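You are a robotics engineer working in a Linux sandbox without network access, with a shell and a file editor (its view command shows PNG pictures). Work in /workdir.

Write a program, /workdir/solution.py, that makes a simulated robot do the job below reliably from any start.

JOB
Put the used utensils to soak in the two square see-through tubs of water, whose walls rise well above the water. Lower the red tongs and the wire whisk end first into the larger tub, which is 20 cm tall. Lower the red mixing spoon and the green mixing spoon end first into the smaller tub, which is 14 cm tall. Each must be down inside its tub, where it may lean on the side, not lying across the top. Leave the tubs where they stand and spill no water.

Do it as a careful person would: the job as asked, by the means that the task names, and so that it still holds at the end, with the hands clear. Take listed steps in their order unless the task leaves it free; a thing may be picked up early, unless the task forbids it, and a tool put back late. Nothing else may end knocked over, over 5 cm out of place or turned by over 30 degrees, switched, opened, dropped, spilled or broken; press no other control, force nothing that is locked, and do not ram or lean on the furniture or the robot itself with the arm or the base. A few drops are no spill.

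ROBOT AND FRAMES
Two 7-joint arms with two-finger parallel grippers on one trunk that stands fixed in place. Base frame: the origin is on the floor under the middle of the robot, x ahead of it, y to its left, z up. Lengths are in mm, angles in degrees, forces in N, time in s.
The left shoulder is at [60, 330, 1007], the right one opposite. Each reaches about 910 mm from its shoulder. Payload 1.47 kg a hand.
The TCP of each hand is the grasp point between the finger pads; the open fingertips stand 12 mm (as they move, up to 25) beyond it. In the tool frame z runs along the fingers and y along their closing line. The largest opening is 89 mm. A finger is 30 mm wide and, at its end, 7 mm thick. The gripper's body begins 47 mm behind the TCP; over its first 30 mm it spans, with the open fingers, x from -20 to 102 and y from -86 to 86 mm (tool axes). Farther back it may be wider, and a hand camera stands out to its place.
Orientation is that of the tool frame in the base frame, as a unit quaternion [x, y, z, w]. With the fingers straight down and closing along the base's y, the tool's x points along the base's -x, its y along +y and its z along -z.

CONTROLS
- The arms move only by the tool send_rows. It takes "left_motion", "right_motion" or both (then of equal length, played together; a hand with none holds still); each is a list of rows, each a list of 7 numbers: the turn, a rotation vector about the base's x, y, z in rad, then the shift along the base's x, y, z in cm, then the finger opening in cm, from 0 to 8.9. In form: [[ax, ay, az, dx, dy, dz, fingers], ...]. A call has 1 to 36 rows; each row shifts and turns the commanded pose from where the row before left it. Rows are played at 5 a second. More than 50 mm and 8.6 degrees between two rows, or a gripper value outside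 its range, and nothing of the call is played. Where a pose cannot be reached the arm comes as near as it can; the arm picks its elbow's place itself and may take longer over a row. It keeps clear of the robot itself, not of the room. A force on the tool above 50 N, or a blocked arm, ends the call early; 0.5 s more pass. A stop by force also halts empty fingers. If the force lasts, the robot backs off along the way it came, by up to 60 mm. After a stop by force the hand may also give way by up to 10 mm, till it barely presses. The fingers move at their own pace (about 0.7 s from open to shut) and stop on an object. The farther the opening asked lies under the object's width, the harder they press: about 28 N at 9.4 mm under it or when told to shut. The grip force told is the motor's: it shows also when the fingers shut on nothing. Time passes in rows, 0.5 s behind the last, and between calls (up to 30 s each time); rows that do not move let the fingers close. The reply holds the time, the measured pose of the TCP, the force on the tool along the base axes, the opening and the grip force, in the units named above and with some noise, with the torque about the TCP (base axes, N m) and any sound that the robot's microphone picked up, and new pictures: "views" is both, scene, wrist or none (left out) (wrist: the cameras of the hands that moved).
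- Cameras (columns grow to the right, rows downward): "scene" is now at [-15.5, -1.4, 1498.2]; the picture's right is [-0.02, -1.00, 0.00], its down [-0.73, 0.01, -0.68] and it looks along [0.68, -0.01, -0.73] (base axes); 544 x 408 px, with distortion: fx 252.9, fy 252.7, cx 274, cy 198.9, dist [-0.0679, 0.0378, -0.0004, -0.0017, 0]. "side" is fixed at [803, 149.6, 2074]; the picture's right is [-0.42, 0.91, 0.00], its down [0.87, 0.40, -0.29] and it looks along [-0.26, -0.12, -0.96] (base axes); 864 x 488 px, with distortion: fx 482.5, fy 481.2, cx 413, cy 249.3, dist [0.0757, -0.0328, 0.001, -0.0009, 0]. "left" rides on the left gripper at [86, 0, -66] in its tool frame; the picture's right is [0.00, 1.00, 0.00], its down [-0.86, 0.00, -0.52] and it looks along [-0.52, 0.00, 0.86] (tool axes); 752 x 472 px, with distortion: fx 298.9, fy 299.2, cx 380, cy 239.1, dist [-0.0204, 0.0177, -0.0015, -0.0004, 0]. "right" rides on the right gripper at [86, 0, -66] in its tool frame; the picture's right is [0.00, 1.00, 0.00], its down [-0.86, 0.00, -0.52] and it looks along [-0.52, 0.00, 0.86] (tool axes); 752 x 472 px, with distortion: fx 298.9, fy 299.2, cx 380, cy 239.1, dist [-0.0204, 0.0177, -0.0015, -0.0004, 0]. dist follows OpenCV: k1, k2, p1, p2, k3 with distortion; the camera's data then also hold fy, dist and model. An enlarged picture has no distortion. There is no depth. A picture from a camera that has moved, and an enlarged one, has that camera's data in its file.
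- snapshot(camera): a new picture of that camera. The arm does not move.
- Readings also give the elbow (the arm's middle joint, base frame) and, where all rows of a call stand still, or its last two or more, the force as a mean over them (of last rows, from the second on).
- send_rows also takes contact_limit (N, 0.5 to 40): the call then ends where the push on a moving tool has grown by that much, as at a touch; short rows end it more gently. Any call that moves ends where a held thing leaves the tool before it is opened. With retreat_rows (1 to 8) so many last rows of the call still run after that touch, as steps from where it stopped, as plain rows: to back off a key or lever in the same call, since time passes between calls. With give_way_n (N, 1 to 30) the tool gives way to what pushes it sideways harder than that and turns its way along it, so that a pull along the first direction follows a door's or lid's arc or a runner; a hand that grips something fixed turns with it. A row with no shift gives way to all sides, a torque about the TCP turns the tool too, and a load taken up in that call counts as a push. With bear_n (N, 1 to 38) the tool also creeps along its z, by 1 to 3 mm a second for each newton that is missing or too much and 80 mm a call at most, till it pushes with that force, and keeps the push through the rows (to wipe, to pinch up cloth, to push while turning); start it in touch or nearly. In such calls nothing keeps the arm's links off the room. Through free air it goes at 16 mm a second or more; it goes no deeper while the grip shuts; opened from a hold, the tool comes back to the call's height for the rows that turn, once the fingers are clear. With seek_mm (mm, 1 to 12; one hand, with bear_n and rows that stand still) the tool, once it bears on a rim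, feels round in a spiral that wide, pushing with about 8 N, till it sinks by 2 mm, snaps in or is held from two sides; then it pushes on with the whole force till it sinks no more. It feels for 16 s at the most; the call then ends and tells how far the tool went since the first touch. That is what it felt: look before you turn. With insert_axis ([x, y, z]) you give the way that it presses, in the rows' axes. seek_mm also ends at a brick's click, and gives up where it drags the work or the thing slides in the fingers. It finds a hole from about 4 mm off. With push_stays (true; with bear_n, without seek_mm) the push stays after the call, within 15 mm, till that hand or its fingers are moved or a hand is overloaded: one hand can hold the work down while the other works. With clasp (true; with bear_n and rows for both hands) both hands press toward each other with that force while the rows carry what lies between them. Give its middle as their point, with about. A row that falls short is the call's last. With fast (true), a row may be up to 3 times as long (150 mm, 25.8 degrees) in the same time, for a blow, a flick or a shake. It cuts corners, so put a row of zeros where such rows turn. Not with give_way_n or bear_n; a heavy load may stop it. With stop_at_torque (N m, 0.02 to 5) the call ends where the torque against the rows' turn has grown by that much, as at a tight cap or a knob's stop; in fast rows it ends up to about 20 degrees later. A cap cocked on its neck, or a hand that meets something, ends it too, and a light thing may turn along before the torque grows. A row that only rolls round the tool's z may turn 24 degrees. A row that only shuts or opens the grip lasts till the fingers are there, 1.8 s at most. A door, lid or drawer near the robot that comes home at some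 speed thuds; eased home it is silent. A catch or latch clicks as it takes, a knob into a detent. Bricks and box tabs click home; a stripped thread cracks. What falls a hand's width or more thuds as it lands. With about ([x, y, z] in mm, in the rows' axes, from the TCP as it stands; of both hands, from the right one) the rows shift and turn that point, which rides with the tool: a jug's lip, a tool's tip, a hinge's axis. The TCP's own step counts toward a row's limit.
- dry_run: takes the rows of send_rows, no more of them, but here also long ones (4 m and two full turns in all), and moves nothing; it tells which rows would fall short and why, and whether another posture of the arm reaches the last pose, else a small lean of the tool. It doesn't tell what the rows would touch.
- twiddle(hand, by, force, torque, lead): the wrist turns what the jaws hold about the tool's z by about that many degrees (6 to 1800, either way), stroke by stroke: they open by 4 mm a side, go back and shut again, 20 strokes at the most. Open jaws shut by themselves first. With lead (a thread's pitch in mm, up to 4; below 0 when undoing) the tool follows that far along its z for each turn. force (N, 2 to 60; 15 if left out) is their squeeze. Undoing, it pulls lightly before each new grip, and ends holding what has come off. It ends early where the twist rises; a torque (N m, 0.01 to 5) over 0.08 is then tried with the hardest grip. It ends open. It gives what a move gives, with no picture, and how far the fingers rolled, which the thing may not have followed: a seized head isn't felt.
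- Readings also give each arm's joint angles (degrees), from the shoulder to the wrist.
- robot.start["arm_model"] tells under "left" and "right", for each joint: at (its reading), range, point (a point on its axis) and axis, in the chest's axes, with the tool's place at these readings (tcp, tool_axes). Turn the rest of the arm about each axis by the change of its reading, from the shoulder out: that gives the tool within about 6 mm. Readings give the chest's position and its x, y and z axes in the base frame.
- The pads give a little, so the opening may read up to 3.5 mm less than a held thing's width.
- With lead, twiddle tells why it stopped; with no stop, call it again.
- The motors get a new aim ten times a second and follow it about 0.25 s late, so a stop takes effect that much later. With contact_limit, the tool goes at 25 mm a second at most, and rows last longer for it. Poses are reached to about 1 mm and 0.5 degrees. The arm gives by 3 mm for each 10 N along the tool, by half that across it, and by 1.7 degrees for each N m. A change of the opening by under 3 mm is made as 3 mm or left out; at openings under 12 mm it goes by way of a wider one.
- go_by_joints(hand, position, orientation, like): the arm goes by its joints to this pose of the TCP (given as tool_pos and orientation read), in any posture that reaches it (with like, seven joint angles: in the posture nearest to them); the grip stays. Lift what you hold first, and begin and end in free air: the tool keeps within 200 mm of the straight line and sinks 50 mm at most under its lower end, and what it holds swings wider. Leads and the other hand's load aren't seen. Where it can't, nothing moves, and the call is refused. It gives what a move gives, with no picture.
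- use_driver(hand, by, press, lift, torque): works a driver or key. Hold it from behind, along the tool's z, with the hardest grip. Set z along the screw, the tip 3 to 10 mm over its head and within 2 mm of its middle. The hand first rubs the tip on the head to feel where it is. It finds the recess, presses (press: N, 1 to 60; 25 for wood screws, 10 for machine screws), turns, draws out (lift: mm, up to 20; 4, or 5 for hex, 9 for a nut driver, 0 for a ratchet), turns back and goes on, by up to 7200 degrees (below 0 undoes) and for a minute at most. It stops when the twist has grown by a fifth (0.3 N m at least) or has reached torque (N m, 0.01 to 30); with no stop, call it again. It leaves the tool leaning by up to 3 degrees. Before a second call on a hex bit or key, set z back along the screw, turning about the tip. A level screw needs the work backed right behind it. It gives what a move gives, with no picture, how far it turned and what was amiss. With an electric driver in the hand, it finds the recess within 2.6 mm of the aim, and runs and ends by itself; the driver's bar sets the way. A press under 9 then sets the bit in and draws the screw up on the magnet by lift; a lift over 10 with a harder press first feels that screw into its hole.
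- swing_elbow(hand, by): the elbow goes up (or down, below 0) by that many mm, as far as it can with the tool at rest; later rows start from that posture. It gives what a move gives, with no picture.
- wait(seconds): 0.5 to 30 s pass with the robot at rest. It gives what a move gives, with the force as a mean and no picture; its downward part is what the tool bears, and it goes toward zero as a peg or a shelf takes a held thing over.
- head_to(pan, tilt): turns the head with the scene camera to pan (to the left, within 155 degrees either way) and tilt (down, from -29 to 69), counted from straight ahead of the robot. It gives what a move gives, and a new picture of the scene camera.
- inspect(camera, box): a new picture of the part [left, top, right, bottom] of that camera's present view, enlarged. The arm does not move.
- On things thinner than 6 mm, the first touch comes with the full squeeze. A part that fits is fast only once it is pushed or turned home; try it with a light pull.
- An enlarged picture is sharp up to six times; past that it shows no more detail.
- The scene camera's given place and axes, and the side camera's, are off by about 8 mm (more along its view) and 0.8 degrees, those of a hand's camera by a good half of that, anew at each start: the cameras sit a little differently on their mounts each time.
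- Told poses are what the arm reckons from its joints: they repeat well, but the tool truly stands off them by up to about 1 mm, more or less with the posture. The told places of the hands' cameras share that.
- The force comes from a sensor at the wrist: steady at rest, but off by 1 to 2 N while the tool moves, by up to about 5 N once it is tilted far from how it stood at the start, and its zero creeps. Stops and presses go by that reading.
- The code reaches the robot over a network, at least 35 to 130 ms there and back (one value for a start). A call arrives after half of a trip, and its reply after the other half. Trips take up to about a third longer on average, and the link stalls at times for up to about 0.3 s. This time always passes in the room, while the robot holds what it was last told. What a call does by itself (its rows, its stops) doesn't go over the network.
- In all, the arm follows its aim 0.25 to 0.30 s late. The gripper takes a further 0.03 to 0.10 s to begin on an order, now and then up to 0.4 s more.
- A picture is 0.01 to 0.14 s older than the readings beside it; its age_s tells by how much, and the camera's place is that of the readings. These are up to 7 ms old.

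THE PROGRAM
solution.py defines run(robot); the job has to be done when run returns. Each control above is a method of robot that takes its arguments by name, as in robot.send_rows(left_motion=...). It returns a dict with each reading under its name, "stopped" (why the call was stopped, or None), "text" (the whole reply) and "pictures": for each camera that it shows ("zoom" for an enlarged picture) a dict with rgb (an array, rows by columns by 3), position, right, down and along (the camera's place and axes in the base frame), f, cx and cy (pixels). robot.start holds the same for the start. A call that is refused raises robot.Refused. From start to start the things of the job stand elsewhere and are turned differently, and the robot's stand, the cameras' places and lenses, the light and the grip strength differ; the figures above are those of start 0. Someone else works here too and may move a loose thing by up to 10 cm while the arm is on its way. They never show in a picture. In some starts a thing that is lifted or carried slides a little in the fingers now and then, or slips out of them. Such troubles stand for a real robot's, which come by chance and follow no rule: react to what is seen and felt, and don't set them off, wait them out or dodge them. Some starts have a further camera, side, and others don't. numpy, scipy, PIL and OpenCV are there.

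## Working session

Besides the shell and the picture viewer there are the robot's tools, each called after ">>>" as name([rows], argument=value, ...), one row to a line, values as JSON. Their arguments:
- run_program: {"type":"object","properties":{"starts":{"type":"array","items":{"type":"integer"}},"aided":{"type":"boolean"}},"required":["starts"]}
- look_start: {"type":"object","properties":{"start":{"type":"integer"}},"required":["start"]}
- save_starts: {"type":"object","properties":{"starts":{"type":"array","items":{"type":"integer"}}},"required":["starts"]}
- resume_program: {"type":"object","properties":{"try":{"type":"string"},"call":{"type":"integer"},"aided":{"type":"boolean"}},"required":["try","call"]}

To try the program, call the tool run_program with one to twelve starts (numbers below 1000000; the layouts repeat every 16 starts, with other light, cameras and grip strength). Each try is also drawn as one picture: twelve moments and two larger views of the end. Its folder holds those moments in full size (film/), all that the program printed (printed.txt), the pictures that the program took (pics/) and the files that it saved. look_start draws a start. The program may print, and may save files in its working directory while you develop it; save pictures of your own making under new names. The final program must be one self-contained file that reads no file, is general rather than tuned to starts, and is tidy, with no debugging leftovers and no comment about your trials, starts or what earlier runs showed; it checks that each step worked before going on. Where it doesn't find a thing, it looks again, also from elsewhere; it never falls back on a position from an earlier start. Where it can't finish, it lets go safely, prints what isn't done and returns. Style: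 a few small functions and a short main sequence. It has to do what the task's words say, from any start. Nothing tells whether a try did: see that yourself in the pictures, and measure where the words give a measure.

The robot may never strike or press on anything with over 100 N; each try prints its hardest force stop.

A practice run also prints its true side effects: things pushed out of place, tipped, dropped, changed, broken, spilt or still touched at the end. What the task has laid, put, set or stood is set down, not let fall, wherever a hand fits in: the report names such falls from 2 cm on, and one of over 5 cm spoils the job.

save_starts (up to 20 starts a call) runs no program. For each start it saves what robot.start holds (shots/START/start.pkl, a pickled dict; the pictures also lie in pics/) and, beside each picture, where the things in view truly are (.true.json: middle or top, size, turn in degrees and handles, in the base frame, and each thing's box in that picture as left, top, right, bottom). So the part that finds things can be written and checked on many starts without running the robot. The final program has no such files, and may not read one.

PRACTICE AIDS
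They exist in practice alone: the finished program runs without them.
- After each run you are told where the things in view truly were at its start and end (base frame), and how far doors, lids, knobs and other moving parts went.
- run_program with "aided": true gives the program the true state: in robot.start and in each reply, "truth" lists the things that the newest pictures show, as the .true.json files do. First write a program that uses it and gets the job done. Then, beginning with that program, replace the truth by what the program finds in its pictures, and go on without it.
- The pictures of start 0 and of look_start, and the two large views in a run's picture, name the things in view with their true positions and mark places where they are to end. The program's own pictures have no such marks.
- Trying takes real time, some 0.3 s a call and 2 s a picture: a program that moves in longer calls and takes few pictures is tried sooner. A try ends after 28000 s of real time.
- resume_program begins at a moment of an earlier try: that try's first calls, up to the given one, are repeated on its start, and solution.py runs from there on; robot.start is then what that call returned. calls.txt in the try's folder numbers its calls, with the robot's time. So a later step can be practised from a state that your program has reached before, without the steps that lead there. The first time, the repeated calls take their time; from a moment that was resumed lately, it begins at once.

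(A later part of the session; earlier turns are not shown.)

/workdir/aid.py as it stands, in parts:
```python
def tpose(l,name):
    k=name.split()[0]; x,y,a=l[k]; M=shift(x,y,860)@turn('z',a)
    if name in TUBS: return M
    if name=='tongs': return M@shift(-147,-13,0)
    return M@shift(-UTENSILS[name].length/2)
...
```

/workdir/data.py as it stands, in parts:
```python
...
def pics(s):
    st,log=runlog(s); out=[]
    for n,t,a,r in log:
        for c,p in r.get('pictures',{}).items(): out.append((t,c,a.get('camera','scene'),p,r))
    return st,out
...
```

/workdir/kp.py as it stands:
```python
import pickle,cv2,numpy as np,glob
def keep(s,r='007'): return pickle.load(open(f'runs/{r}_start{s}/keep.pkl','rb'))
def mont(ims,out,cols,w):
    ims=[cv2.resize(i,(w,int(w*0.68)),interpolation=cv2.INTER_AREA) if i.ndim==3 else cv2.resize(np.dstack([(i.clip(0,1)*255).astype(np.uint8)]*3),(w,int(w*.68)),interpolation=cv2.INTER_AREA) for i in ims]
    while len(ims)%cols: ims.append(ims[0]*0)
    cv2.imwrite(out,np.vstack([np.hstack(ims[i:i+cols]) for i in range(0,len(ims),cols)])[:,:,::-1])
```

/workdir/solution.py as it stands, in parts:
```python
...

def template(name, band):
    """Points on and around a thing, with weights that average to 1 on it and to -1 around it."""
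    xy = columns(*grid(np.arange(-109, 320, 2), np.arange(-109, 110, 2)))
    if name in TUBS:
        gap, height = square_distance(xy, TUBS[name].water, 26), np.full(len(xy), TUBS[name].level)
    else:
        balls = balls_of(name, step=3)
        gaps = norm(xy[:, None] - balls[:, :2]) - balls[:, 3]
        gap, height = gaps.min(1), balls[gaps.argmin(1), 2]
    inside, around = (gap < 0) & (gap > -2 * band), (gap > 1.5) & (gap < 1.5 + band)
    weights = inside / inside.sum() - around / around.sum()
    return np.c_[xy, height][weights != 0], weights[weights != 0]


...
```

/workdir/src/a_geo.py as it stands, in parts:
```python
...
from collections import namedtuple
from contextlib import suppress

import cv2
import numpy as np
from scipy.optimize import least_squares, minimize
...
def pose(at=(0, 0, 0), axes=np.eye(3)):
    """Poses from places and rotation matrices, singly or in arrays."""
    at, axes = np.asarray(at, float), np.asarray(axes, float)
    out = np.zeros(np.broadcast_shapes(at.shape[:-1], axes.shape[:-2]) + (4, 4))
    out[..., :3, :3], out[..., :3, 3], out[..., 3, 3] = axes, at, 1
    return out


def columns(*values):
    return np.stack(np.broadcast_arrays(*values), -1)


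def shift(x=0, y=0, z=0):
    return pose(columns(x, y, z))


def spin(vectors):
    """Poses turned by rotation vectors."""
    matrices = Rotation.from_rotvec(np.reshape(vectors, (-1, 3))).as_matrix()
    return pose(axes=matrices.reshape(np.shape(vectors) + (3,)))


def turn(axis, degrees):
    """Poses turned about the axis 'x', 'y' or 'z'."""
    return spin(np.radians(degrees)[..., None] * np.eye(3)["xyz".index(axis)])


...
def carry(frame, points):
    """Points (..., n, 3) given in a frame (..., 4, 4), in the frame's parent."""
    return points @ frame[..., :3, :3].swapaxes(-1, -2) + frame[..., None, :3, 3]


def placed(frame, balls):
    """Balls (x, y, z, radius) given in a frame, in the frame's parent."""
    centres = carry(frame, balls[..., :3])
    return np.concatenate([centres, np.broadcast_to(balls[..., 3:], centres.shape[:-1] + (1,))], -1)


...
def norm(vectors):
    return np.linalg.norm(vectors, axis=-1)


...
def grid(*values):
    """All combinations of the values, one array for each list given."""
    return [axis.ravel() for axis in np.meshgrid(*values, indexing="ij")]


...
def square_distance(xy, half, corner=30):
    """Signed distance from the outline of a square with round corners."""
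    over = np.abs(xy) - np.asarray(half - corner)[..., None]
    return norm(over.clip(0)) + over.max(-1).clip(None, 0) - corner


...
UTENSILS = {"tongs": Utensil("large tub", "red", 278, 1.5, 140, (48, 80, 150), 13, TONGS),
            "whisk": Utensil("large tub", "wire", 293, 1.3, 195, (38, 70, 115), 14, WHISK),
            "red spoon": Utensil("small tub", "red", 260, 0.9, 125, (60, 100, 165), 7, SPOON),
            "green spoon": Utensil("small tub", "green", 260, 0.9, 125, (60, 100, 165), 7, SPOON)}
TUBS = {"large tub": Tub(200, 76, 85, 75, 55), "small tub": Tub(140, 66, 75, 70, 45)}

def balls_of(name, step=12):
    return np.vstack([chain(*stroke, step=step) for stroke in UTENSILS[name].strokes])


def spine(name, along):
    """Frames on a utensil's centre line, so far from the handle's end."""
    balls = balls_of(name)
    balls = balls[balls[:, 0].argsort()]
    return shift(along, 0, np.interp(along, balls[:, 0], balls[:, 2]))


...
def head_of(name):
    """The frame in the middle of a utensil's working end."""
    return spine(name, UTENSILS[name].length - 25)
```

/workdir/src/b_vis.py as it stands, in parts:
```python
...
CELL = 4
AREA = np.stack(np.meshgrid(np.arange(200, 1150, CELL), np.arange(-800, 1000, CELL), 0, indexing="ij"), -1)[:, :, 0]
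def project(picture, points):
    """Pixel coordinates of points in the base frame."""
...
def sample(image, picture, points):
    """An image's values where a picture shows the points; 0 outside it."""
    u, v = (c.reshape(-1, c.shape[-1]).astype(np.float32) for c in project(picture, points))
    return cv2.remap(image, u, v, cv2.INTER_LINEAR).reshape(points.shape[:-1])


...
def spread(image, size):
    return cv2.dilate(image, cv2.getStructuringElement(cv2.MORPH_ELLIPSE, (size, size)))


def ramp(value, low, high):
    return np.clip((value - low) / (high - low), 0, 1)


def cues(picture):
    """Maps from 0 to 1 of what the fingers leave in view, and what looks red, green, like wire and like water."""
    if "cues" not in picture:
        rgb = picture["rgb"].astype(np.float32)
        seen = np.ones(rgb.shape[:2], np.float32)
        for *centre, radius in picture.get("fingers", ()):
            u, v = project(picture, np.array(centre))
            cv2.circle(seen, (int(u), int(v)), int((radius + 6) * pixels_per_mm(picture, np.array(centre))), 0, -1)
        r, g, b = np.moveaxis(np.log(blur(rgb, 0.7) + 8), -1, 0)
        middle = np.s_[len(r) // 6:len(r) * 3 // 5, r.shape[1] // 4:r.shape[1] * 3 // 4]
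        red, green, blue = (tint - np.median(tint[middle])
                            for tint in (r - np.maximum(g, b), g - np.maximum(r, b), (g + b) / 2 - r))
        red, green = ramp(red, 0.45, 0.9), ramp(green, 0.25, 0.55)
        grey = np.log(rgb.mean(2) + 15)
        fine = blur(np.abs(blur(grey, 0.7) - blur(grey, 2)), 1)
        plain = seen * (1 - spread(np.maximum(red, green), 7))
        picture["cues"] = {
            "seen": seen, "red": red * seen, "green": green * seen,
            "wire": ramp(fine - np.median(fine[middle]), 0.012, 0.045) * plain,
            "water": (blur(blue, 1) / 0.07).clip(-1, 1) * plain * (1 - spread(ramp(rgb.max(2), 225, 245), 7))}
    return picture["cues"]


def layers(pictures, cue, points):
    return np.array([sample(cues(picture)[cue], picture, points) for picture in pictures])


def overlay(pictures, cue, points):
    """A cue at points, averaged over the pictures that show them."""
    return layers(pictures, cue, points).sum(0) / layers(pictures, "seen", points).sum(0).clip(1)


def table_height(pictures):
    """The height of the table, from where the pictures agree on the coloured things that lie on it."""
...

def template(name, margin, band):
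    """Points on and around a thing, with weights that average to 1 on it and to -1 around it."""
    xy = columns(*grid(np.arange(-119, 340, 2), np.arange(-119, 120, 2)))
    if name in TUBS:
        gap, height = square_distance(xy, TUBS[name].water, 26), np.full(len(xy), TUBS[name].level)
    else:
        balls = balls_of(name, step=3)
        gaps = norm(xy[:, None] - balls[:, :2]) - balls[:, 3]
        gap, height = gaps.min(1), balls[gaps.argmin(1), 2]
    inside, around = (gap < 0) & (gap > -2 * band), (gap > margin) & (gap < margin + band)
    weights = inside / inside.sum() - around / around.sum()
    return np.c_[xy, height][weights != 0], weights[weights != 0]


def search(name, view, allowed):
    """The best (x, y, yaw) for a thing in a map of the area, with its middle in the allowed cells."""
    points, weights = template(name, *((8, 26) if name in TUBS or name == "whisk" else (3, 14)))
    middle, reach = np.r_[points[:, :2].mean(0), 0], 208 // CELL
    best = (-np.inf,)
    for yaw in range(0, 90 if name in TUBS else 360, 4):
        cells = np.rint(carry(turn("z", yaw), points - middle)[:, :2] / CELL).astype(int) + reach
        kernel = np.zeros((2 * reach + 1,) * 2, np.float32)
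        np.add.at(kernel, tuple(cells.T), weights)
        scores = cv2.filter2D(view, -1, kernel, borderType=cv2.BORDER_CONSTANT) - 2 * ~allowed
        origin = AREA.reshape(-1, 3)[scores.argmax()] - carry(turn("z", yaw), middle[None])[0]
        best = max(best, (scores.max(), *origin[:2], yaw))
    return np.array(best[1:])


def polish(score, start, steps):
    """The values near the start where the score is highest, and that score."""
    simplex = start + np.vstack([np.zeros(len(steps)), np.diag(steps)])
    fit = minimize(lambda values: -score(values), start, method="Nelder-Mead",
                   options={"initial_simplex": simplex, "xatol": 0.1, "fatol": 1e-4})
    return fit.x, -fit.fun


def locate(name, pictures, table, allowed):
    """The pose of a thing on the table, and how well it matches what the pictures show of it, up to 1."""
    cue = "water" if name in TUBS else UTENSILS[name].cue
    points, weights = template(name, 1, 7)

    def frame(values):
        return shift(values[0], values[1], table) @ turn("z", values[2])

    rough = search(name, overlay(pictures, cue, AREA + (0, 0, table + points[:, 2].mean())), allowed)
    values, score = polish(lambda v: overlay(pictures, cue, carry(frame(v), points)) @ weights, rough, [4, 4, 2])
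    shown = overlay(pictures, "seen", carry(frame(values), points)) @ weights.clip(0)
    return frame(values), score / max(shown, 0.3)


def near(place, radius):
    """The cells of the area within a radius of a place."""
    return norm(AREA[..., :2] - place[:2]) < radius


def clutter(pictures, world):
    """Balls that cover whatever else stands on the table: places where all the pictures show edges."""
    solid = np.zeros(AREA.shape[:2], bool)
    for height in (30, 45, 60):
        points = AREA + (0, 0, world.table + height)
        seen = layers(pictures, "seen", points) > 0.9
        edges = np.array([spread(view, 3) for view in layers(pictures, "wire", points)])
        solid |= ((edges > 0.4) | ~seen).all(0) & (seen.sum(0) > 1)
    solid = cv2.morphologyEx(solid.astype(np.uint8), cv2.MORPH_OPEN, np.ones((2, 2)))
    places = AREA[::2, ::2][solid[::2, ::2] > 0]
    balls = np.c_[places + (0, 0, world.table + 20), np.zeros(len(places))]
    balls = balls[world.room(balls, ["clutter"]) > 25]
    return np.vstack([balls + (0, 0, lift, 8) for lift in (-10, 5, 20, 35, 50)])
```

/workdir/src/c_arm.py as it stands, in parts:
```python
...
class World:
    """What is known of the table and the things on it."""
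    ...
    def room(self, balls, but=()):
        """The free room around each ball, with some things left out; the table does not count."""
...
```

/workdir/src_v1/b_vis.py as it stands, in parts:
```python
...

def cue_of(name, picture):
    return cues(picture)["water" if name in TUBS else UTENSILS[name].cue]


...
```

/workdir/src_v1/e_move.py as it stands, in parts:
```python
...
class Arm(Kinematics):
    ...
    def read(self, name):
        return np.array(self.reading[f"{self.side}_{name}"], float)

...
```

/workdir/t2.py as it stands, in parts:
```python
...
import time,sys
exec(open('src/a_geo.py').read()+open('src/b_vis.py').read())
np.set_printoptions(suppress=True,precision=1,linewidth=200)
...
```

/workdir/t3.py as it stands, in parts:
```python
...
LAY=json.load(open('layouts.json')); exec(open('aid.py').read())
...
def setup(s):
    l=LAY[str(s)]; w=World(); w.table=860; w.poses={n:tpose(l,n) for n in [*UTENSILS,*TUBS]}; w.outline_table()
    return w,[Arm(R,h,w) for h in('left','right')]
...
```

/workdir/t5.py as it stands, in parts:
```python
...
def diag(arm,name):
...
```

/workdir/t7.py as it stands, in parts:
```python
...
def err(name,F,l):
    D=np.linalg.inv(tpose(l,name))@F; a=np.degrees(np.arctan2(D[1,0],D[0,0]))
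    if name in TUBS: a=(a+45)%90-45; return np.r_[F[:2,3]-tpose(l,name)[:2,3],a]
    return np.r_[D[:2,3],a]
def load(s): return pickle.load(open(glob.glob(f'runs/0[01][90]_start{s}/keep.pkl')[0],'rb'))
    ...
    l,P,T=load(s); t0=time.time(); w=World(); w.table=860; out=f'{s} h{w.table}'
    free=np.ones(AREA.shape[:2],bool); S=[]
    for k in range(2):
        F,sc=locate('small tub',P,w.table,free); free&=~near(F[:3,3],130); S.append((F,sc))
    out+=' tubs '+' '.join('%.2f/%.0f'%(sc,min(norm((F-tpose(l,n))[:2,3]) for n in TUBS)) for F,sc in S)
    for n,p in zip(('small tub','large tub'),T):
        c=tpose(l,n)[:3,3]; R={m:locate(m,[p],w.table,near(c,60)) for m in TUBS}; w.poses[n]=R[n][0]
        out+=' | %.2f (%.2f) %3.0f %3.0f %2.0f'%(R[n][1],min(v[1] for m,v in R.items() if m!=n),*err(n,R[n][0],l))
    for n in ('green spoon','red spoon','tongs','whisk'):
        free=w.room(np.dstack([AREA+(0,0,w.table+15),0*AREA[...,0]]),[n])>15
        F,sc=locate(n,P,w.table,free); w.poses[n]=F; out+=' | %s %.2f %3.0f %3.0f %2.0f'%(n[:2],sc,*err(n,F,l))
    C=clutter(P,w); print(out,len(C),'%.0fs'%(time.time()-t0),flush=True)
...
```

```bash
cd /workdir && python3 - <<'E'
b=open('src/b_vis.py').read()
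old=b[b.index('def locate('):b.index('def near(')]
new='''def locate(name, pictures, world, allowed):
    """The pose of a thing on the table, and how well it matches what the pictures show of it, up to 1."""
    cue = "water" if name in TUBS else UTENSILS[name].cue
    points, weights = template(name, 1, 7)
    level = AREA + (0, 0, world.table + points[:, 2].mean())
    free = world.room(columns(*np.moveaxis(level, -1, 0), 0), [name, "clutter", "left", "right"]) > 10

    def frame(values):
        return shift(values[0], values[1], world.table) @ turn("z", values[2])

    rough = search(name, overlay(pictures, cue, level) * (free | (name in TUBS)), allowed)
    values, score = polish(lambda v: overlay(pictures, cue, carry(frame(v), points)) @ weights, rough, [4, 4, 2])
    shown = overlay(pictures, "seen", carry(frame(values), points)) @ weights.clip(0)
    return frame(values), score / max(shown, 0.3)


'''
b=b.replace(old,new)
open('src/b_vis.py','w').write(b)
E
cat > t9.py <<'E'
from t7 import *
from data import pics
for s in map(int,sys.argv[1:]):
    st,P=pics(s); l=LAY[str(s-16)]; out=f'{s} '; w=World(); w.table=860
    for name in UTENSILS:
        tag={'tongs':'tongs','whisk':'whisk'}.get(name,'mixing spoon')
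        c=[p for t,c,cam,p,r in P if t==tag]
        if not c: continue
        mid=np.array(l[name.split()[0]][:2]); p=min(c,key=lambda p:np.linalg.norm(p['position'][:2]-mid))
        w.poses={}
        F,sc=locate(name,[p],w,near(mid,150)); e=err(name,F,l)
        w.poses={n:tpose(l,n) for n in UTENSILS}; w.poses['x']=None; w.solids={'x':placed(w.poses[name],balls_of(name)),**w.solids}; del w.poses['x']
        bad=max(locate(name,[q],w,near(q['position'],220)&~near(mid,150))[1] for t,c,cam,q,r in P if t in('survey','whisk') and c!='zoom')
        del w.solids['x']
        out+='| %s %.2f (%.2f) %3.0f %3.0f %3.0f '%(name[:3],sc,bad,*e)
    print(out,flush=True)
E
(python3 t9.py 16 17 18 19 20 21 22 23 > my/p0.txt 2>&1 &) ; python3 t9.py 24 25 26 27 28 29 30 31 > my/p1.txt 2>&1; sleep 8; cat my/p0.txt my/p1.txt
cat > t10.py <<'E'
from t7 import *
for n,k in (('small tub',0),('large tub',1)):
    R=[]
    for s in (48,49,50,51,52,53,54,55,56,57,58,59,60,61,62,63,76):
        l,P,T=load(s); pts,wt=template(n,1,7); F=tpose(l,n)
        v,sc=polish(lambda v:overlay([T[k]],'water',carry(F@shift(v[0],v[1])@turn('z',v[2]),pts*[1+v[3]/70,1+v[3]/70,1]))@wt,np.zeros(4),[4,4,2,2]); R.append(v[3])
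    print(n,np.round(R,1).tolist())
E
python3 t10.py
```

```text
16 | ton 0.63 (0.06)  -3  -1   0 | whi 0.42 (0.43)   1  -0   0 | red 0.81 (0.18)  -7  -1   0 | gre 0.85 (0.33)  -6   3  -1 
17 | ton 0.65 (0.03)  -2  -0   0 | whi 0.66 (0.46)   3   2   1 | red 0.77 (0.00)   3   2  -0 | gre 0.76 (0.18)   4   1   0 
18 | ton 0.58 (0.14)   4   2  -0 | whi 0.51 (0.41)  -2   4  -1 | red 0.86 (0.32)   3  -9   1 | gre 0.85 (0.32)  -3   7  -0 
19 | ton 0.61 (0.23)   6  -1   0 | whi 0.64 (0.40)  -1   1   1 | red 0.82 (0.17)  -4  -0  -0 | gre 0.81 (0.10)   4  -2  -0 
20 | ton 0.61 (0.07)   2   0  -0 | whi 0.39 (0.49)   6   8  -2 | red 0.85 (0.33)   3  -3  -0 | gre 0.84 (0.18)  -3   2   0 
21 | ton 0.58 (0.04)  -2  -1   0 | whi 0.61 (0.39)  -1   2   0 | red 0.82 (0.09)  -3  -0   0 | gre 0.76 (0.32)   2   1   0 
22 | ton 0.67 (0.14)  -4   1   0 | whi 0.48 (0.44)   1   2  -0 | red 0.73 (0.31)  -3  10  -1 | gre 0.85 (0.76)  -2  -6  -1 
23 | ton 0.58 (0.07)   0   7   0 | whi 0.68 (0.44)   4 -10   0 | red 0.82 (0.30)  -7  -2   0 | gre 0.85 (0.16)  -7  -1   0 
24 | ton 0.54 (0.11)  -1  -1  -0 | whi 0.55 (0.41)  -1  -3   1 | red 0.81 (0.00)   3  -2  -1 | gre 0.87 (0.81)  -3   7  -1 
25 | ton 0.57 (0.09)  -3   1   1 | whi 0.52 (0.45)  -4   0   1 | red 0.76 (0.29)  -2   1  -0 | gre 0.78 (0.29)  -1  -0  -0 
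26 | ton 0.59 (0.19)  -0   3   0 | whi 0.45 (0.46)   3   3   1 | red 0.84 (0.32)  -4   5  -0 | gre 0.84 (0.32)   3  -6  -0 
27 | ton 0.61 (0.22)  -3  -5  -0 | whi 0.54 (0.43)   1  -3   1 | red 0.83 (0.30)  -6   1   1 | gre 0.85 (0.17)   5  -3   0 
28 | ton 0.58 (0.20)   2   4  -0 | whi 0.60 (0.41)  -1  -1  -0 | red 0.79 (0.18)  -0  -1  -0 | gre 0.82 (0.18)  -0   1   0 
29 | ton 0.59 (0.04)  -6  -5   1 | whi 0.59 (0.38)   1   2   0 | red 0.78 (0.09)  -2  -4   1 | gre 0.78 (0.77)   1   4  -0 
30 | ton 0.57 (0.18)   7  -2   1 | whi 0.48 (0.41)  -2   5   0 | red 0.80 (0.22)   7  -3  -0 | gre 0.83 (0.76)  -6   5  -0 
31 | ton 0.60 (0.23)  -0  -6   0 | whi 0.60 (0.36)  -4   4  -0 | red 0.79 (0.39)  -2  -0  -0 | gre 0.84 (0.32)  -1   1  -0 
small tub [-0.5, 0.5, 1.7, 0.8, 1.4, -0.1, 0.9, 2.8, 0.5, 0.5, -0.2, 0.5, 0.4, -0.2, 1.3, 0.6, 1.2]
large tub [1.6, 2.3, 4.0, 2.6, 2.2, 2.6, 2.1, 2.4, 5.3, 2.6, 0.1, 2.6, 3.7, 2.8, 2.0, 3.1, 4.6]
```

```bash
cd /workdir && sed -i 's/Tub(200, 76, 85, 75, 55)/Tub(200, 76, 85, 77.5, 55)/; s/Tub(140, 66, 75, 70, 45)/Tub(140, 66, 75, 70.5, 45)/' src/a_geo.py && cat > t8.py <<'E'
from t7 import *
from data import pics
ims=[]
for s in (16,20,22,26,30,18,17,23):
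    st,P=pics(s); l=LAY[str(s-16)]; p=[p for t,c,cam,p,r in P if t=='whisk'][0]; c=tpose(l,'whisk')
    y,x=np.meshgrid(np.arange(90,-90,-1.),np.arange(-60,360,1.),indexing='ij')
    pts=carry(c,np.dstack([x,y,0*x+22])); u,v=[a.astype(np.float32) for a in project(p,pts)]
    im=cv2.remap(p['rgb'],u,v,1); wt=(np.dstack([cv2.remap(cues(p)['wire'],u,v,1)]*3)*255).astype(np.uint8)
    q,wg=template('whisk',1,7)
    for a in q[wg<0][::3]: wt[int(90-a[1]),int(a[0]+60)]=(255,0,0)
    ims+=[im,wt]
cv2.imwrite('my/a.png',np.vstack([np.hstack(ims[i:i+4]) for i in range(0,len(ims),4)])[:,:,::-1])
E
python3 t8.py
```

```text
(no output)
```

View /workdir/my/a.png

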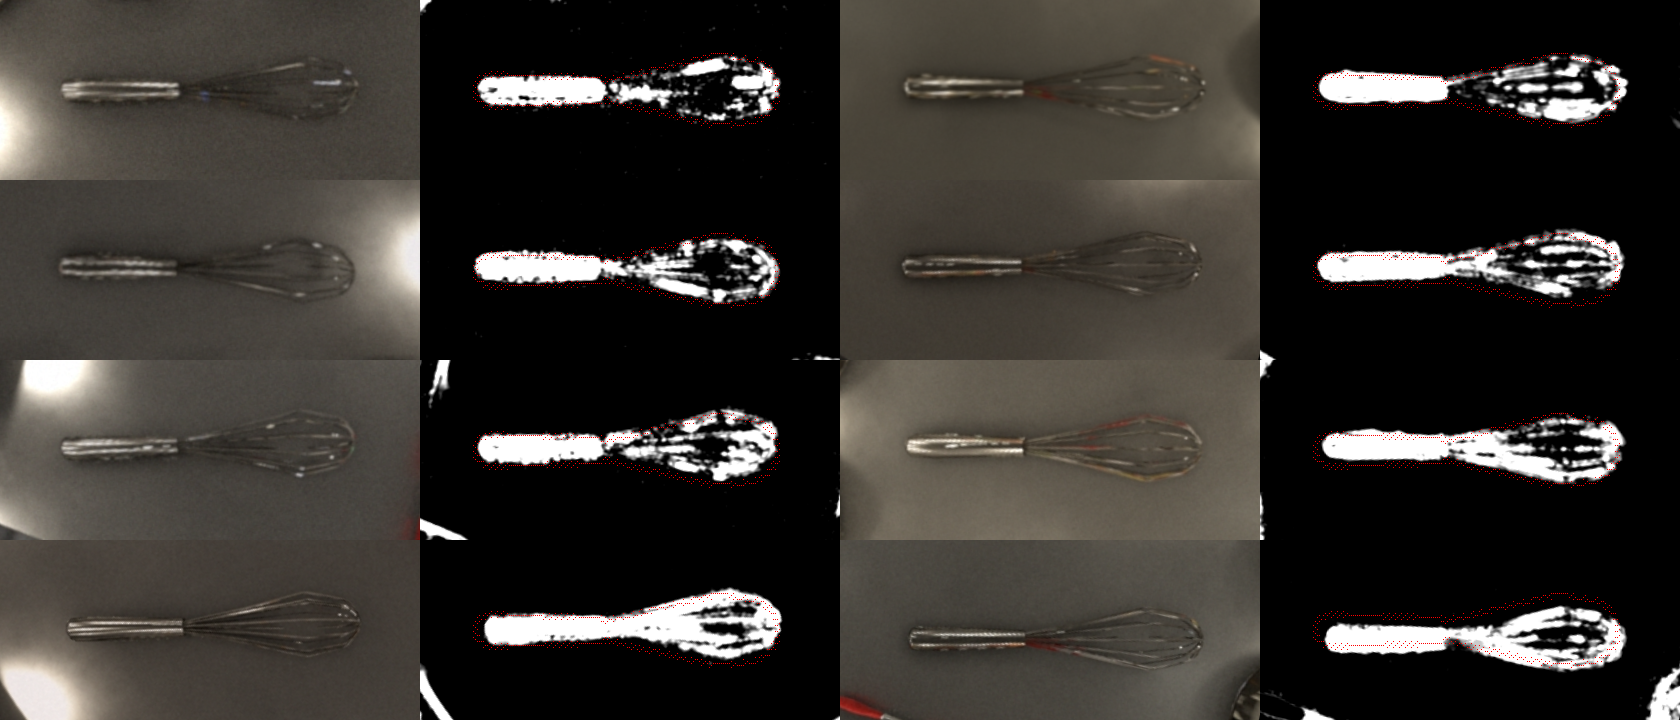

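```bash
cd /workdir && python3 - <<'E'
b=open('src/b_vis.py').read()
b=b.replace('''"wire": ramp(fine - np.median(fine[middle]), 0.012, 0.045) * plain,''','''"wire": -spread(-spread(ramp(fine - np.median(fine[middle]), 0.01, 0.035) * plain, 11), 13),''')
old=b[b.index('def template('):b.index('def search(')]
new='''def template(name):
    """Points on and around a thing, with weights that average to 1 on it and count against it around it."""
    xy = columns(*grid(np.arange(-119, 340, 2), np.arange(-119, 120, 2)))
    if name in TUBS:
        gap, height = square_distance(xy, TUBS[name].water, 26), np.full(len(xy), TUBS[name].level)
    else:
        balls = balls_of(name, step=3)
        gaps = norm(xy[:, None] - balls[:, :2]) - balls[:, 3]
        gap, height = gaps.min(1), balls[gaps.argmin(1), 2]
    margin, band, against = (4, 20, 2) if name == "whisk" else (1, 12, 1)
    inside, around = (gap < 0) & (gap > -20), (gap > margin) & (gap < margin + band)
    weights = inside / inside.sum() - against * around / around.sum()
    return np.c_[xy, height][weights != 0], weights[weights != 0]


'''
b=b.replace(old,new).replace("template(name, *((8, 26) if name in TUBS or name == \"whisk\" else (3, 14)))","template(name)").replace("template(name, 1, 7)","template(name)")
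open('src/b_vis.py','w').write(b)
t=open('t7.py').read()
t=t.replace("P,w.table,free","P,w,free").replace("[p],w.table,","[p],w,").replace("        free=w.room(np.dstack([AREA+(0,0,w.table+15),0*AREA[...,0]]),[n])>15\n","")
t=t.replace("free=np.ones(AREA.shape[:2],bool)","free=layers(P,'seen',AREA+(0,0,860)).sum(0)>2.5")
open('t7.py','w').write(t)
E
(python3 t9.py 16 17 18 19 20 21 22 23 > my/p0.txt 2>&1; python3 t7.py my/a.png 48 49 50 51 52 53 54 55 56 57 > my/p2.txt 2>&1 &) & python3 t9.py 24 25 26 27 28 29 30 31 > my/p1.txt 2>&1;  python3 t7.py my/b.png 58 59 60 61 62 63 64 67 76 77 > my/p3.txt 2>&1; sleep 10; cat my/p0.txt my/p1.txt | cut -d'|' -f1-3;  cat my/p2.txt my/p3.txt | cut -d'|' -f1-3,6-7
```

```text
16 | ton 0.64 (0.07)  -3  -1   0 | whi 0.75 (0.27)  -1   1  -0 
17 | ton 0.66 (0.02)  -2  -0   0 | whi 0.98 (0.36)   3   2   1 
18 | ton 0.59 (0.17)   4   2  -0 | whi 0.91 (0.32)   3   5  -1 
19 | ton 0.61 (0.04)   6  -1   0 | whi 0.97 (0.36)  -0   3   0 
20 | ton 0.61 (0.17)   3   0  -0 | whi 0.84 (0.36)   5   4  -1 
21 | ton 0.59 (0.08)  -2  -1   0 | whi 0.91 (0.30)   4   2  -0 
22 | ton 0.69 (0.28)  -3   1   0 | whi 0.83 (0.30)  -2   2  -0 
23 | ton 0.58 (0.28)   0   7   0 | whi 0.93 (0.37)   4  -9   0 
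24 | ton 0.54 (0.02)  -1  -0  -0 | whi 0.93 (0.34)  -0   0   0 
25 | ton 0.58 (0.08)  -3   1   1 | whi 0.93 (0.29)  -4   2   0 
26 | ton 0.59 (0.23)  -0   3   0 | whi 0.89 (0.30)   1   3   1 
27 | ton 0.61 (0.22)  -3  -5  -0 | whi 0.93 (0.37)  -3   1   0 
28 | ton 0.58 (0.22)   2   4  -0 | whi 0.97 (0.33)  -0  -2  -0 
29 | ton 0.60 (0.10)  -6  -5   1 | whi 0.85 (0.32)  -1   1   0 
30 | ton 0.57 (0.24)   7  -2   1 | whi 0.90 (0.31)  -2   3   1 
31 | ton 0.61 (0.24)  -0  -6   0 | whi 0.91 (0.23)  -1   3   0 
48 h860 tubs 0.61/2 0.36/8 | 0.74 (0.36)   2   1  1 | 0.79 (0.41)   5  -7  0 | to 0.37  -0   0  1 | wh 0.63  -2   1 -0 8010 5s
49 h860 tubs 0.52/7 0.22/479 | 0.74 (0.39)   2   4 -0 | 0.81 (0.39)   5  -2 -0 | to 0.47   1  -7 -1 | wh 0.86  -4   3  1 6825 5s
50 h860 tubs 0.47/7 0.24/229 | 0.76 (0.45)   3  -3  1 | 0.72 (0.40)   1  -1  0 | to 0.42  -3  -0  0 | wh 0.78  -1   0 -1 7315 5s
51 h860 tubs 0.42/14 0.14/360 | 0.78 (0.42)   5  -1 -0 | 0.77 (0.38)  -7   1 -0 | to 0.23   0 -12 -0 | wh 0.52   9   4 -0 5315 5s
52 h860 tubs 0.53/1 0.35/27 | 0.78 (0.45)   2  -0  0 | 0.85 (0.46)   4   1 -0 | to 0.38   4   2  0 | wh 0.67   2   4 -0 6960 5s
53 h860 tubs 0.62/5 0.39/17 | 0.89 (0.45)   5  -2 -0 | 0.84 (0.43)   6  -2 -0 | to 0.32  -5  -4  0 | wh 0.77  -0   8 -0 6505 5s
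54 h860 tubs 0.56/14 0.39/10 | 0.74 (0.39)   7   3 -1 | 0.83 (0.44)   0  -1  0 | to 0.37   6  -2  0 | wh 0.55   3   2 -1 8025 5s
55 h860 tubs 0.53/3 0.34/16 | 0.72 (0.52)   2   2  0 | 0.77 (0.41)   5  -0  1 | to 0.41   1  -9  0 | wh 0.62   4   8 -0 6540 5s
56 h860 tubs 0.40/33 0.31/21 | 0.82 (0.45)  -3   4  0 | 0.69 (0.39)   4  -6  1 | to 0.30   5  -7 -0 | wh 0.69  -5   4  1 5845 5s
57 h860 tubs 0.49/3 0.34/33 | 0.78 (0.44)   4  -2  0 | 0.89 (0.49)   3  -1  1 | to 0.18  40  13 12 | wh 0.69   4   3  0 7565 5s
58 h860 tubs 0.55/5 0.37/7 | 0.82 (0.39)   1   4  1 | 0.73 (0.49)   5   2  1 | to 0.21   1  -1  0 | wh 0.52   2   2  1 7770 5s
59 h860 tubs 0.56/5 0.32/35 | 0.84 (0.48)   1   2 -0 | 0.82 (0.43)   1  -0  1 | to 0.45   5  -1  0 | wh 0.90   1  -2  0 8405 5s
60 h860 tubs 0.53/3 0.35/19 | 0.78 (0.40)   2  -2  0 | 0.86 (0.44)   3   6 -1 | to 0.38   0   1  0 | wh 0.63  -1  -1 -1 5430 5s
61 h860 tubs 0.53/2 0.32/23 | 0.88 (0.46)  -2  -4 -0 | 0.78 (0.39)  -2   4 -0 | to 0.40   6  -5  0 | wh 0.38 463   7 -177 5560 5s
62 h860 tubs 0.56/4 0.31/26 | 0.84 (0.49)  11   3 -0 | 0.79 (0.39)   2   3  0 | to 0.41   1   0  1 | wh 0.35 456  42 -169 6140 5s
63 h860 tubs 0.55/2 0.34/18 | 0.80 (0.43)  -3  -1 -1 | 0.80 (0.43)   2   9 -0 | to 0.43  -1   7  0 | wh 0.39 269 -32 169 7090 5s
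64 h860 tubs 0.58/8 0.39/19 | 0.79 (0.47)   4   0  0 | 0.82 (0.43)  -0  -8  0 | to 0.42   0   4  0 | wh 0.63   2   8 -1 7640 5s
67 h860 tubs 0.45/11 0.36/7 | 0.78 (0.44)  -0   5  0 | 0.71 (0.42)   1   4  0 | to 0.40   1   6 -0 | wh 0.71  -1  -2  0 6355 5s
76 h860 tubs 0.47/3 0.37/23 | 0.77 (0.44)   1  -1 -0 | 0.75 (0.43)  -1   3 -0 | to 0.38  -1   1  0 | wh 0.65  -1  -0 -1 5515 5s
77 h860 tubs 0.47/5 0.30/26 | 0.94 (0.54)  -1   1 -0 | 0.82 (0.40)  -4  -1 -0 | to 0.32   4   2  0 | wh 0.38 470   6 -178 5725 5s
```

```bash
cd /workdir && python3 - <<'E'
b=open('src/b_vis.py').read()
b=b.replace('''(4, 20, 2) if name == "whisk" else (1, 12, 1)''','''(4, 20, 2) if name == "whisk" else (2, 26 if name in TUBS else 12, 1)''')
open('src/b_vis.py','w').write(b)
t=open('t7.py').read()
t=t.replace(">2.5",">1.5")
open('t7.py','w').write(t)
E
cat > t11.py <<'E'
from t7 import *
from data import pics
def th(groups):
    def agreement(height):
        tot=0
        for pictures in groups:
            views = sum(layers(pictures, cue, AREA + (0, 0, height + 11)) for cue in ("red", "green"))
            tot+=(views.sum(0) ** 2).sum() / ((views ** 2).sum() + 1)
        return tot
    return max(range(830,891,2), key=agreement)
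for s in (48,49,50,51,52,53,54,55,56,57,58,59,60,61,62,63,76):
    l,P,T=load(s); print(s,th([P[:3]]),th([P[3:]]),th([P[:3],P[3:]]),[int(np.degrees(np.arctan2(*p['down'][1::-1]))%360) for p in P])
E
(python3 t7.py my/a.png 49 50 51 56 57 58 61 62 63 77 > my/p2.txt 2>&1 &) ; python3 t11.py; sleep 25; cat my/p2.txt | cut -d'|' -f1-3,6-7
```

```text
48 852 848 850 [172, 157, 119, 203, 122, 136]
49 858 846 854 [172, 157, 119, 203, 122, 136]
50 866 850 860 [172, 157, 119, 203, 132, 136]
51 864 850 854 [294, 219, 218, 203, 122, 136]
52 860 860 860 [172, 150, 119, 206, 172, 193]
53 856 846 852 [172, 157, 119, 208, 132, 136]
54 856 840 852 [172, 157, 119, 208, 132, 136]
55 862 862 862 [172, 157, 119, 203, 132, 136]
56 872 862 870 [172, 157, 119, 226, 156, 136]
57 858 858 858 [172, 157, 119, 203, 122, 136]
58 848 864 850 [172, 157, 119, 203, 122, 136]
59 866 856 862 [172, 157, 119, 203, 122, 136]
60 866 856 864 [172, 157, 119, 203, 122, 136]
61 868 856 864 [172, 157, 119, 203, 122, 136]
62 862 838 858 [172, 157, 119, 203, 122, 136]
63 864 862 864 [172, 157, 119, 203, 122, 136]
76 874 864 872 [172, 157, 119, 208, 132, 136]
49 h860 tubs 0.63/6 0.41/12 | 0.73 (0.47)   2   4 -0 | 0.83 (0.58)   5  -2 -1 | to 0.48   1  -7 -1 | wh 0.86  -4   3  1 6830 5s
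50 h860 tubs 0.62/5 0.40/17 | 0.76 (0.43)   3  -4  1 | 0.78 (0.52)   1  -1  1 | to 0.45  -2  -1  0 | wh 0.78  -1   0 -1 7320 5s
51 h860 tubs 0.53/12 0.44/12 | 0.77 (0.48)   6  -1 -0 | 0.77 (0.56)  -7   1  0 | to 0.25   0 -12 -0 | wh 0.52   9   4 -0 5315 5s
56 h860 tubs 0.51/32 0.45/17 | 0.82 (0.49)  -3   4  1 | 0.81 (0.47)   4  -6  1 | to 0.31   5  -7 -0 | wh 0.69  -5   4  1 5845 5s
57 h860 tubs 0.59/3 0.49/12 | 0.74 (0.49)   5  -2  0 | 0.94 (0.69)   2  -1  2 | to 0.42   6   0  0 | wh 0.69   4   3  0 7465 5s
58 h860 tubs 0.64/7 0.53/6 | 0.76 (0.50)  -0   4  1 | 0.73 (0.71)   4   2  2 | to 0.23   1  -1  1 | wh 0.52   2   2  1 7645 5s
61 h860 tubs 0.61/4 0.46/15 | 0.88 (0.51)  -2  -4 -1 | 0.80 (0.57)  -2   4 -0 | to 0.43   6  -5  0 | wh 0.87   0  -5 -0 5545 5s
62 h860 tubs 0.67/3 0.43/17 | 0.85 (0.51)  11   3 -1 | 0.81 (0.62)   2   4 -0 | to 0.43   1   0  1 | wh 0.89  -3  -2 -0 6025 5s
63 h860 tubs 0.66/0 0.51/8 | 0.79 (0.50)  -2  -1 -1 | 0.89 (0.62)   2  10 -1 | to 0.45  -0   7  0 | wh 0.64  10  -3 -1 6880 5s
77 h860 tubs 0.57/4 0.41/21 | 0.94 (0.58)  -2   1 -1 | 0.84 (0.59)  -4  -1 -0 | to 0.34   5   2 -0 | wh 0.87   6  -0 -0 5720 5s
```

```bash
cd /workdir && python3 - <<'E'
b=open('src/b_vis.py').read()
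b=b.replace('''def template(name):''','''def template(name, band):''').replace('''    margin, band, against = (4, 20, 2) if name == "whisk" else (2, 26 if name in TUBS else 12, 1)''','''    margin, band, against = (4, 20, 2) if name == "whisk" else (1, band, 1)''')
b=b.replace('''    points, weights = template(name)
    middle, reach''','''    points, weights = template(name, 26 if name in TUBS else 14)
    middle, reach''')
old=b[b.index('def locate('):b.index('def near(')]
new='''def cue_of(name):
    return "water" if name in TUBS else UTENSILS[name].cue


def refine(name, pictures, start):
    """The best pose for a thing near a pose, how well it matches, and how much of it is in view, up to 1."""
    points, weights = template(name, 8)

    def frame(values):
        return start @ shift(*values[:2]) @ turn("z", values[2])

    values, score = polish(lambda v: overlay(pictures, cue_of(name), carry(frame(v), points)) @ weights, [4, 4, 2])
    shown = overlay(pictures, "seen", carry(frame(values), points)) @ weights.clip(0)
    return frame(values), score / max(shown, 0.3), shown


def locate(name, pictures, world, allowed):
    """As refine, for a thing anywhere in the allowed cells; other known things are left out of account."""
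    level = AREA + (0, 0, world.table + (TUBS[name].level if name in TUBS else head_of(name)[2, 3]))
    free = world.room(columns(*np.moveaxis(level, -1, 0), 0), [name, "clutter", "left", "right"]) > 10
    x, y, yaw = search(name, overlay(pictures, cue_of(name), level) * (free | (name in TUBS)), allowed)
    return refine(name, pictures, shift(x, y, world.table) @ turn("z", yaw))


def camera_of(picture):
    return pose(picture["position"], columns(picture["right"], picture["down"], picture["along"]))


def remounted(picture, error):
    """A picture whose camera's place is corrected by a pose."""
    return picture | dict(zip(("right", "down", "along", "position"), (camera_of(picture) @ error)[:3].T))


def calibrate(pictures, world):
    """The errors of the hands' cameras, and the table's height, with which the pictures agree best."""
    sightings = {name: [] for name in world.poses}
    for name, picture in product(world.poses, pictures):
        frame, score, shown = refine(name, [picture], world.poses[name])
        if score > 0.4 and shown > 0.97:
            marks = carry(frame, spine(name, np.array([50, 220]))[:, :3, 3])
            sightings[name].append((picture, carry(np.linalg.inv(camera_of(picture)), marks), marks[:, 2:]))

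    def errors(values):
        return dict(zip(("left", "right"), (pose(3 * v[:3]) @ spin(0.005 * v[3:]) for v in values[1:].reshape(2, 6))))

    def misses(values):
        out, mounts = [values], errors(values)
        for seen in filter(None, sightings.values()):
            marks = []
            for picture, rays, heights in seen:
                camera = camera_of(picture) @ mounts[picture["side"]]
                rays = rays @ camera[:3, :3].T
                marks.append(camera[:3, 3] + rays * (heights + 40 * values[0] - camera[2, 3]) / rays[:, 2:])
            out.append((marks - np.mean(marks, 0)).ravel() / 1.5)
        return np.concatenate(out)

    values = least_squares(misses, np.zeros(13), loss="soft_l1").x
    return errors(values), world.table + 40 * values[0]


'''
b=b.replace(old,new)
old=b[b.index('def polish('):b.index('def cue_of(')]
new='''def polish(score, steps):
    """The values near zero where the score is highest, and that score."""
    simplex = np.vstack([np.zeros(len(steps)), np.diag(steps)])
    fit = minimize(lambda values: -score(values), simplex[0], method="Nelder-Mead",
                   options={"initial_simplex": simplex, "xatol": 0.1, "fatol": 1e-4})
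    return fit.x, -fit.fun


'''
b=b.replace(old,new).replace("    return np.array(best[1:])","    return best[1:]")
b=b.replace("def template(name, band):","@cache\ndef template(name, band):")
open('src/b_vis.py','w').write(b)
a=open('src/a_geo.py').read()
a=a.replace("from contextlib import suppress\n","from contextlib import suppress\nfrom functools import cache\nfrom itertools import product\n")
open('src/a_geo.py','w').write(a)
E
cat > t11.py <<'E'
from t7 import *
E0=[];E1=[]
for s in map(int,sys.argv[1:]):
    l,P,T=load(s); w=World(); w.table=table_height(P); h0=w.table
    for i,p in enumerate(P): p['side']='left' if i<3 else 'right'
    for p,n in zip(T,('small','large')): p['side']='left' if l[n][1]>0 else 'right'
    free=layers(P,'seen',AREA+(0,0,860)).sum(0)>1.5
    for n in ('green spoon','red spoon','tongs','whisk'): w.poses[n]=locate(n,P,w,free)[0]
    t0=time.time(); M,h=calibrate(P+T,w); t1=time.time()-t0
    e0=[];e1=[]
    for n,p in zip(('small tub','large tub'),T):
        e0+=list(err(n,refine(n,[p],tpose(l,n))[0],l)[:2]); e1+=list(err(n,refine(n,[remounted(p,M[p['side']])],shift(z=h-860)@tpose(l,n))[0],l)[:2])
    E0+=e0;E1+=e1
    print(s,h0,'%.1f'%h,np.array(e0),np.array(e1),'%.1fs'%t1,flush=True)
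print(np.std(E0),np.std(E1))
E
(python3 t11.py 48 49 50 51 52 53 54 55 56 57 > my/p0.txt 2>&1 &) ; python3 t11.py 58 59 60 61 62 63 64 67 76 77 > my/p1.txt 2>&1; sleep 8; cat my/p0.txt my/p1.txt
```

```text
48 848 852.3 [ 2.  1.  5. -7.] [ 1. -0.  3. -3.] 0.8s
49 853 856.8 [ 2.  4.  5. -2.] [-1.  2. -1. -2.] 0.7s
50 865 860.3 [ 3. -3.  1. -2.] [-0.  0. -2.  2.] 0.8s
51 866 857.9 [ 5. -1. -7.  1.] [ 0. -0.  0.  3.] 0.7s
52 863 860.0 [ 2. -0.  3.  1.] [1. 1. 1. 1.] 0.7s
53 853 857.1 [ 5. -2.  6. -2.] [-0. -1.  2.  0.] 0.8s
54 846 856.8 [ 7.  3.  0. -1.] [ 6.  4.  6. -6.] 0.8s
55 866 865.9 [ 2.  2.  5. -0.] [ 2.  0.  2. 10.] 0.7s
56 874 865.4 [-3.  4.  4. -6.] [-1.  2.  3.  2.] 0.8s
57 859 855.2 [ 4. -2.  3. -1.] [ 2.  0.  3. -2.] 0.7s
3.4919688912093636 2.602083088558977
58 853 847.8 [0. 4. 4. 1.] [5. 2. 5. 3.] 0.7s
59 863 859.9 [ 0.  2.  1. -0.] [-0.  0.  1. -0.] 0.7s
60 858 859.4 [ 2. -2.  3.  6.] [ 1. -1.  3.  1.] 0.7s
61 859 859.5 [-2. -4. -2.  4.] [-1. -1.  1. -1.] 0.7s
62 845 859.6 [11.  3.  2.  3.] [ 0.  0.  2. -1.] 0.7s
63 858 866.2 [-3. -1.  2.  9.] [-1. -1. -4.  8.] 0.7s
64 857 861.4 [ 4.  0. -0. -8.] [ 3. -4.  1. -3.] 0.8s
67 858 854.0 [-0.  5.  1.  4.] [ 0. -0.  1.  2.] 0.8s
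76 867 864.2 [ 1. -1. -1.  3.] [ 1. -0.  1. -0.] 0.7s
77 868 862.3 [-2.  1. -4. -1.] [-1. -1.  0. -0.] 0.6s
3.4109713803616493 2.2332184735249645
```

```bash
cd /workdir && cat > t12.py <<'E'
from t7 import *
import t7,os
S=[48,49,50,51,52,53,54,55,56,57,58,59,60,61,62,63,64,67,76,77]
if not os.path.exists('my/sight.pkl'):
  D={}
  for s in S:
    l,P,T=load(s); o=[]
    for i,p in enumerate(P): p['side']='left' if i<3 else 'right'
    for p,n in zip(T,('small','large')): p['side']='left' if l[n][1]>0 else 'right'
    for n in UTENSILS:
      for p in P+T:
        F,sc,sh=refine(n,[p],tpose(l,n)); o.append((n,p['side'],camera_of(p),F,sc,sh))
    D[s]=(l,o,[(n,p['side'],camera_of(p),refine(n,[p],tpose(l,n))[0]) for n,p in zip(('small tub','large tub'),T)])
  pickle.dump(D,open('my/sight.pkl','wb'))
D=pickle.load(open('my/sight.pkl','rb'))
def test(names,maxob,sig,st,sr,loss='soft_l1',show=False):
    E=[];H=[];RES={}
    for s,(l,o,T) in D.items():
        G={}
        for n,side,C,F,sc,sh in o:
            m=carry(F,spine(n,np.array([50,220]))[:,:3,3]); ob=(norm(m[:,:2]-C[:2,3])/(C[2,3]-860)).max()
            if n in names and sc>.4 and sh>.97 and ob<maxob: G.setdefault(n,[]).append((side,C,carry(np.linalg.inv(C),m),m[:,2:],ob))
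        def hit(v,side,C,r,z):
            e=v[1:].reshape(2,6)[int(side=='right')]; C=C@pose(st*e[:3])@spin(sr*e[3:]); r=r@C[:3,:3].T
            return C[:3,3]+r*(z+40*v[0]-C[2,3])/r[:,2:]
        def res(v):
            out=[v]
            for n,g in G.items():
                m=np.array([hit(v,*x[:4]) for x in g]); out.append(((m-m.mean(0))/sig/np.array([1+x[4]**2 for x in g])[:,None,None]).ravel())
            return np.concatenate(out)
        v=least_squares(res,np.zeros(13),loss=loss).x; H.append(40*v[0])
        for n,side,C,F in T:
            m=carry(F,np.array([[0,0,50.]])); E+=list((hit(v,side,C,carry(np.linalg.inv(C),m),m[:,2:])[0]-tpose(l,n)[:3,3])[:2])
    print(len(names),maxob,sig,st,sr,'xy %.2f max %.1f | h %.1f +- %.1f max %.1f'%(np.sqrt(np.mean(np.square(E))),np.abs(E).max(),np.mean(H),np.std(H),np.abs(H).max()),flush=True)
A=list(UTENSILS); B=[n for n in A if n!='whisk']
for a in ((A,9,1,3,.005),(B,9,1,3,.005),(A,.9,1,3,.005),(B,.9,1,3,.005),(A,9,.5,3,.005),(A,9,2,3,.005),(A,9,1,2,.005),(A,.7,.7,2.5,.005)): test(*a)
E
python3 t12.py
```

```text
4 9 1 3 0.005 xy 2.24 max 7.8 | h -0.9 +- 4.6 max 12.7
3 9 1 3 0.005 xy 2.26 max 7.1 | h -1.1 +- 3.8 max 9.2
4 0.9 1 3 0.005 xy 2.40 max 7.8 | h -0.8 +- 4.5 max 12.7
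3 0.9 1 3 0.005 xy 2.36 max 7.5 | h -1.1 +- 3.5 max 9.2
4 9 0.5 3 0.005 xy 3.04 max 12.2 | h -0.8 +- 5.1 max 15.4
4 9 2 3 0.005 xy 2.07 max 6.2 | h -1.2 +- 4.3 max 11.8
4 9 1 2 0.005 xy 2.10 max 6.1 | h -0.9 +- 4.5 max 12.7
4 0.7 0.7 2.5 0.005 xy 2.73 max 7.6 | h -0.4 +- 4.5 max 12.2
```

```bash
cd /workdir && python3 - <<'E'
b=open('src/b_vis.py').read()
b=b.replace("pose(3 * v[:3])","pose(2.5 * v[:3])").replace(".ravel() / 1.5)",".ravel() / 2.5)")
old=b[b.index('def clutter('):]
new='''def clutter(pictures, world):
    """Balls that cover whatever else stands on the table: places over it where the pictures all show edges."""
    points = AREA + (0, 0, world.table + 45)
    solid = (overlay(pictures, "wire", points) > 0.75) & (layers(pictures, "seen", points).sum(0) > 1.5)
    solid = spread(-spread(-solid.astype(np.float32), 4), 4)[::2, ::2] > 0
    balls = columns(*points[::2, ::2][solid].T, 8) - (0, 0, 25, 0)
    front = min(frame[0, 3] for frame in world.poses.values())
    balls = balls[(world.room(balls, ["clutter"]) > 20) & ((balls[:, 0] > front) | (np.abs(balls[:, 1]) > 700))]
    return np.vstack([balls + (0, 0, lift, 0) for lift in (-10, 5, 20, 35, 50)])


'''
b=b.replace(old,new)
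open('src/b_vis.py','w').write(b)
E
cat > t13.py <<'E'
from t7 import *
ims=[]
for s in (48,49,50,51,52,53,54,55,56,57,58,59,60,61,62,63):
    l,P,T=load(s); w,_=setup(s%16); w.solids={'mast':w.solids['mast']}
    C=clutter(P,w); pts=AREA+(0,0,890)
    im=sum(cv2.remap(p['rgb'],*[a.astype(np.float32) for a in project(p,pts)],1)*sample(cues(p)['seen'],p,pts)[...,None] for p in P[:2])/layers(P[:2],'seen',pts).sum(0).clip(1)[...,None]
    im[...,2]=np.maximum(im[...,2],overlay(P,'wire',AREA+(0,0,905))*200)
    for b in C: i,j=int((b[0]-200)/CELL),int((b[1]+800)/CELL); im[i,j]=(255,255,0)
    ims.append(im[::-1,::-1].astype(np.uint8))
cv2.imwrite('my/a.png',np.vstack([np.hstack(ims[i:i+4]) for i in range(0,len(ims),4)])[:,:,::-1])
E
python3 t13.py
```

```text
(no output)
```

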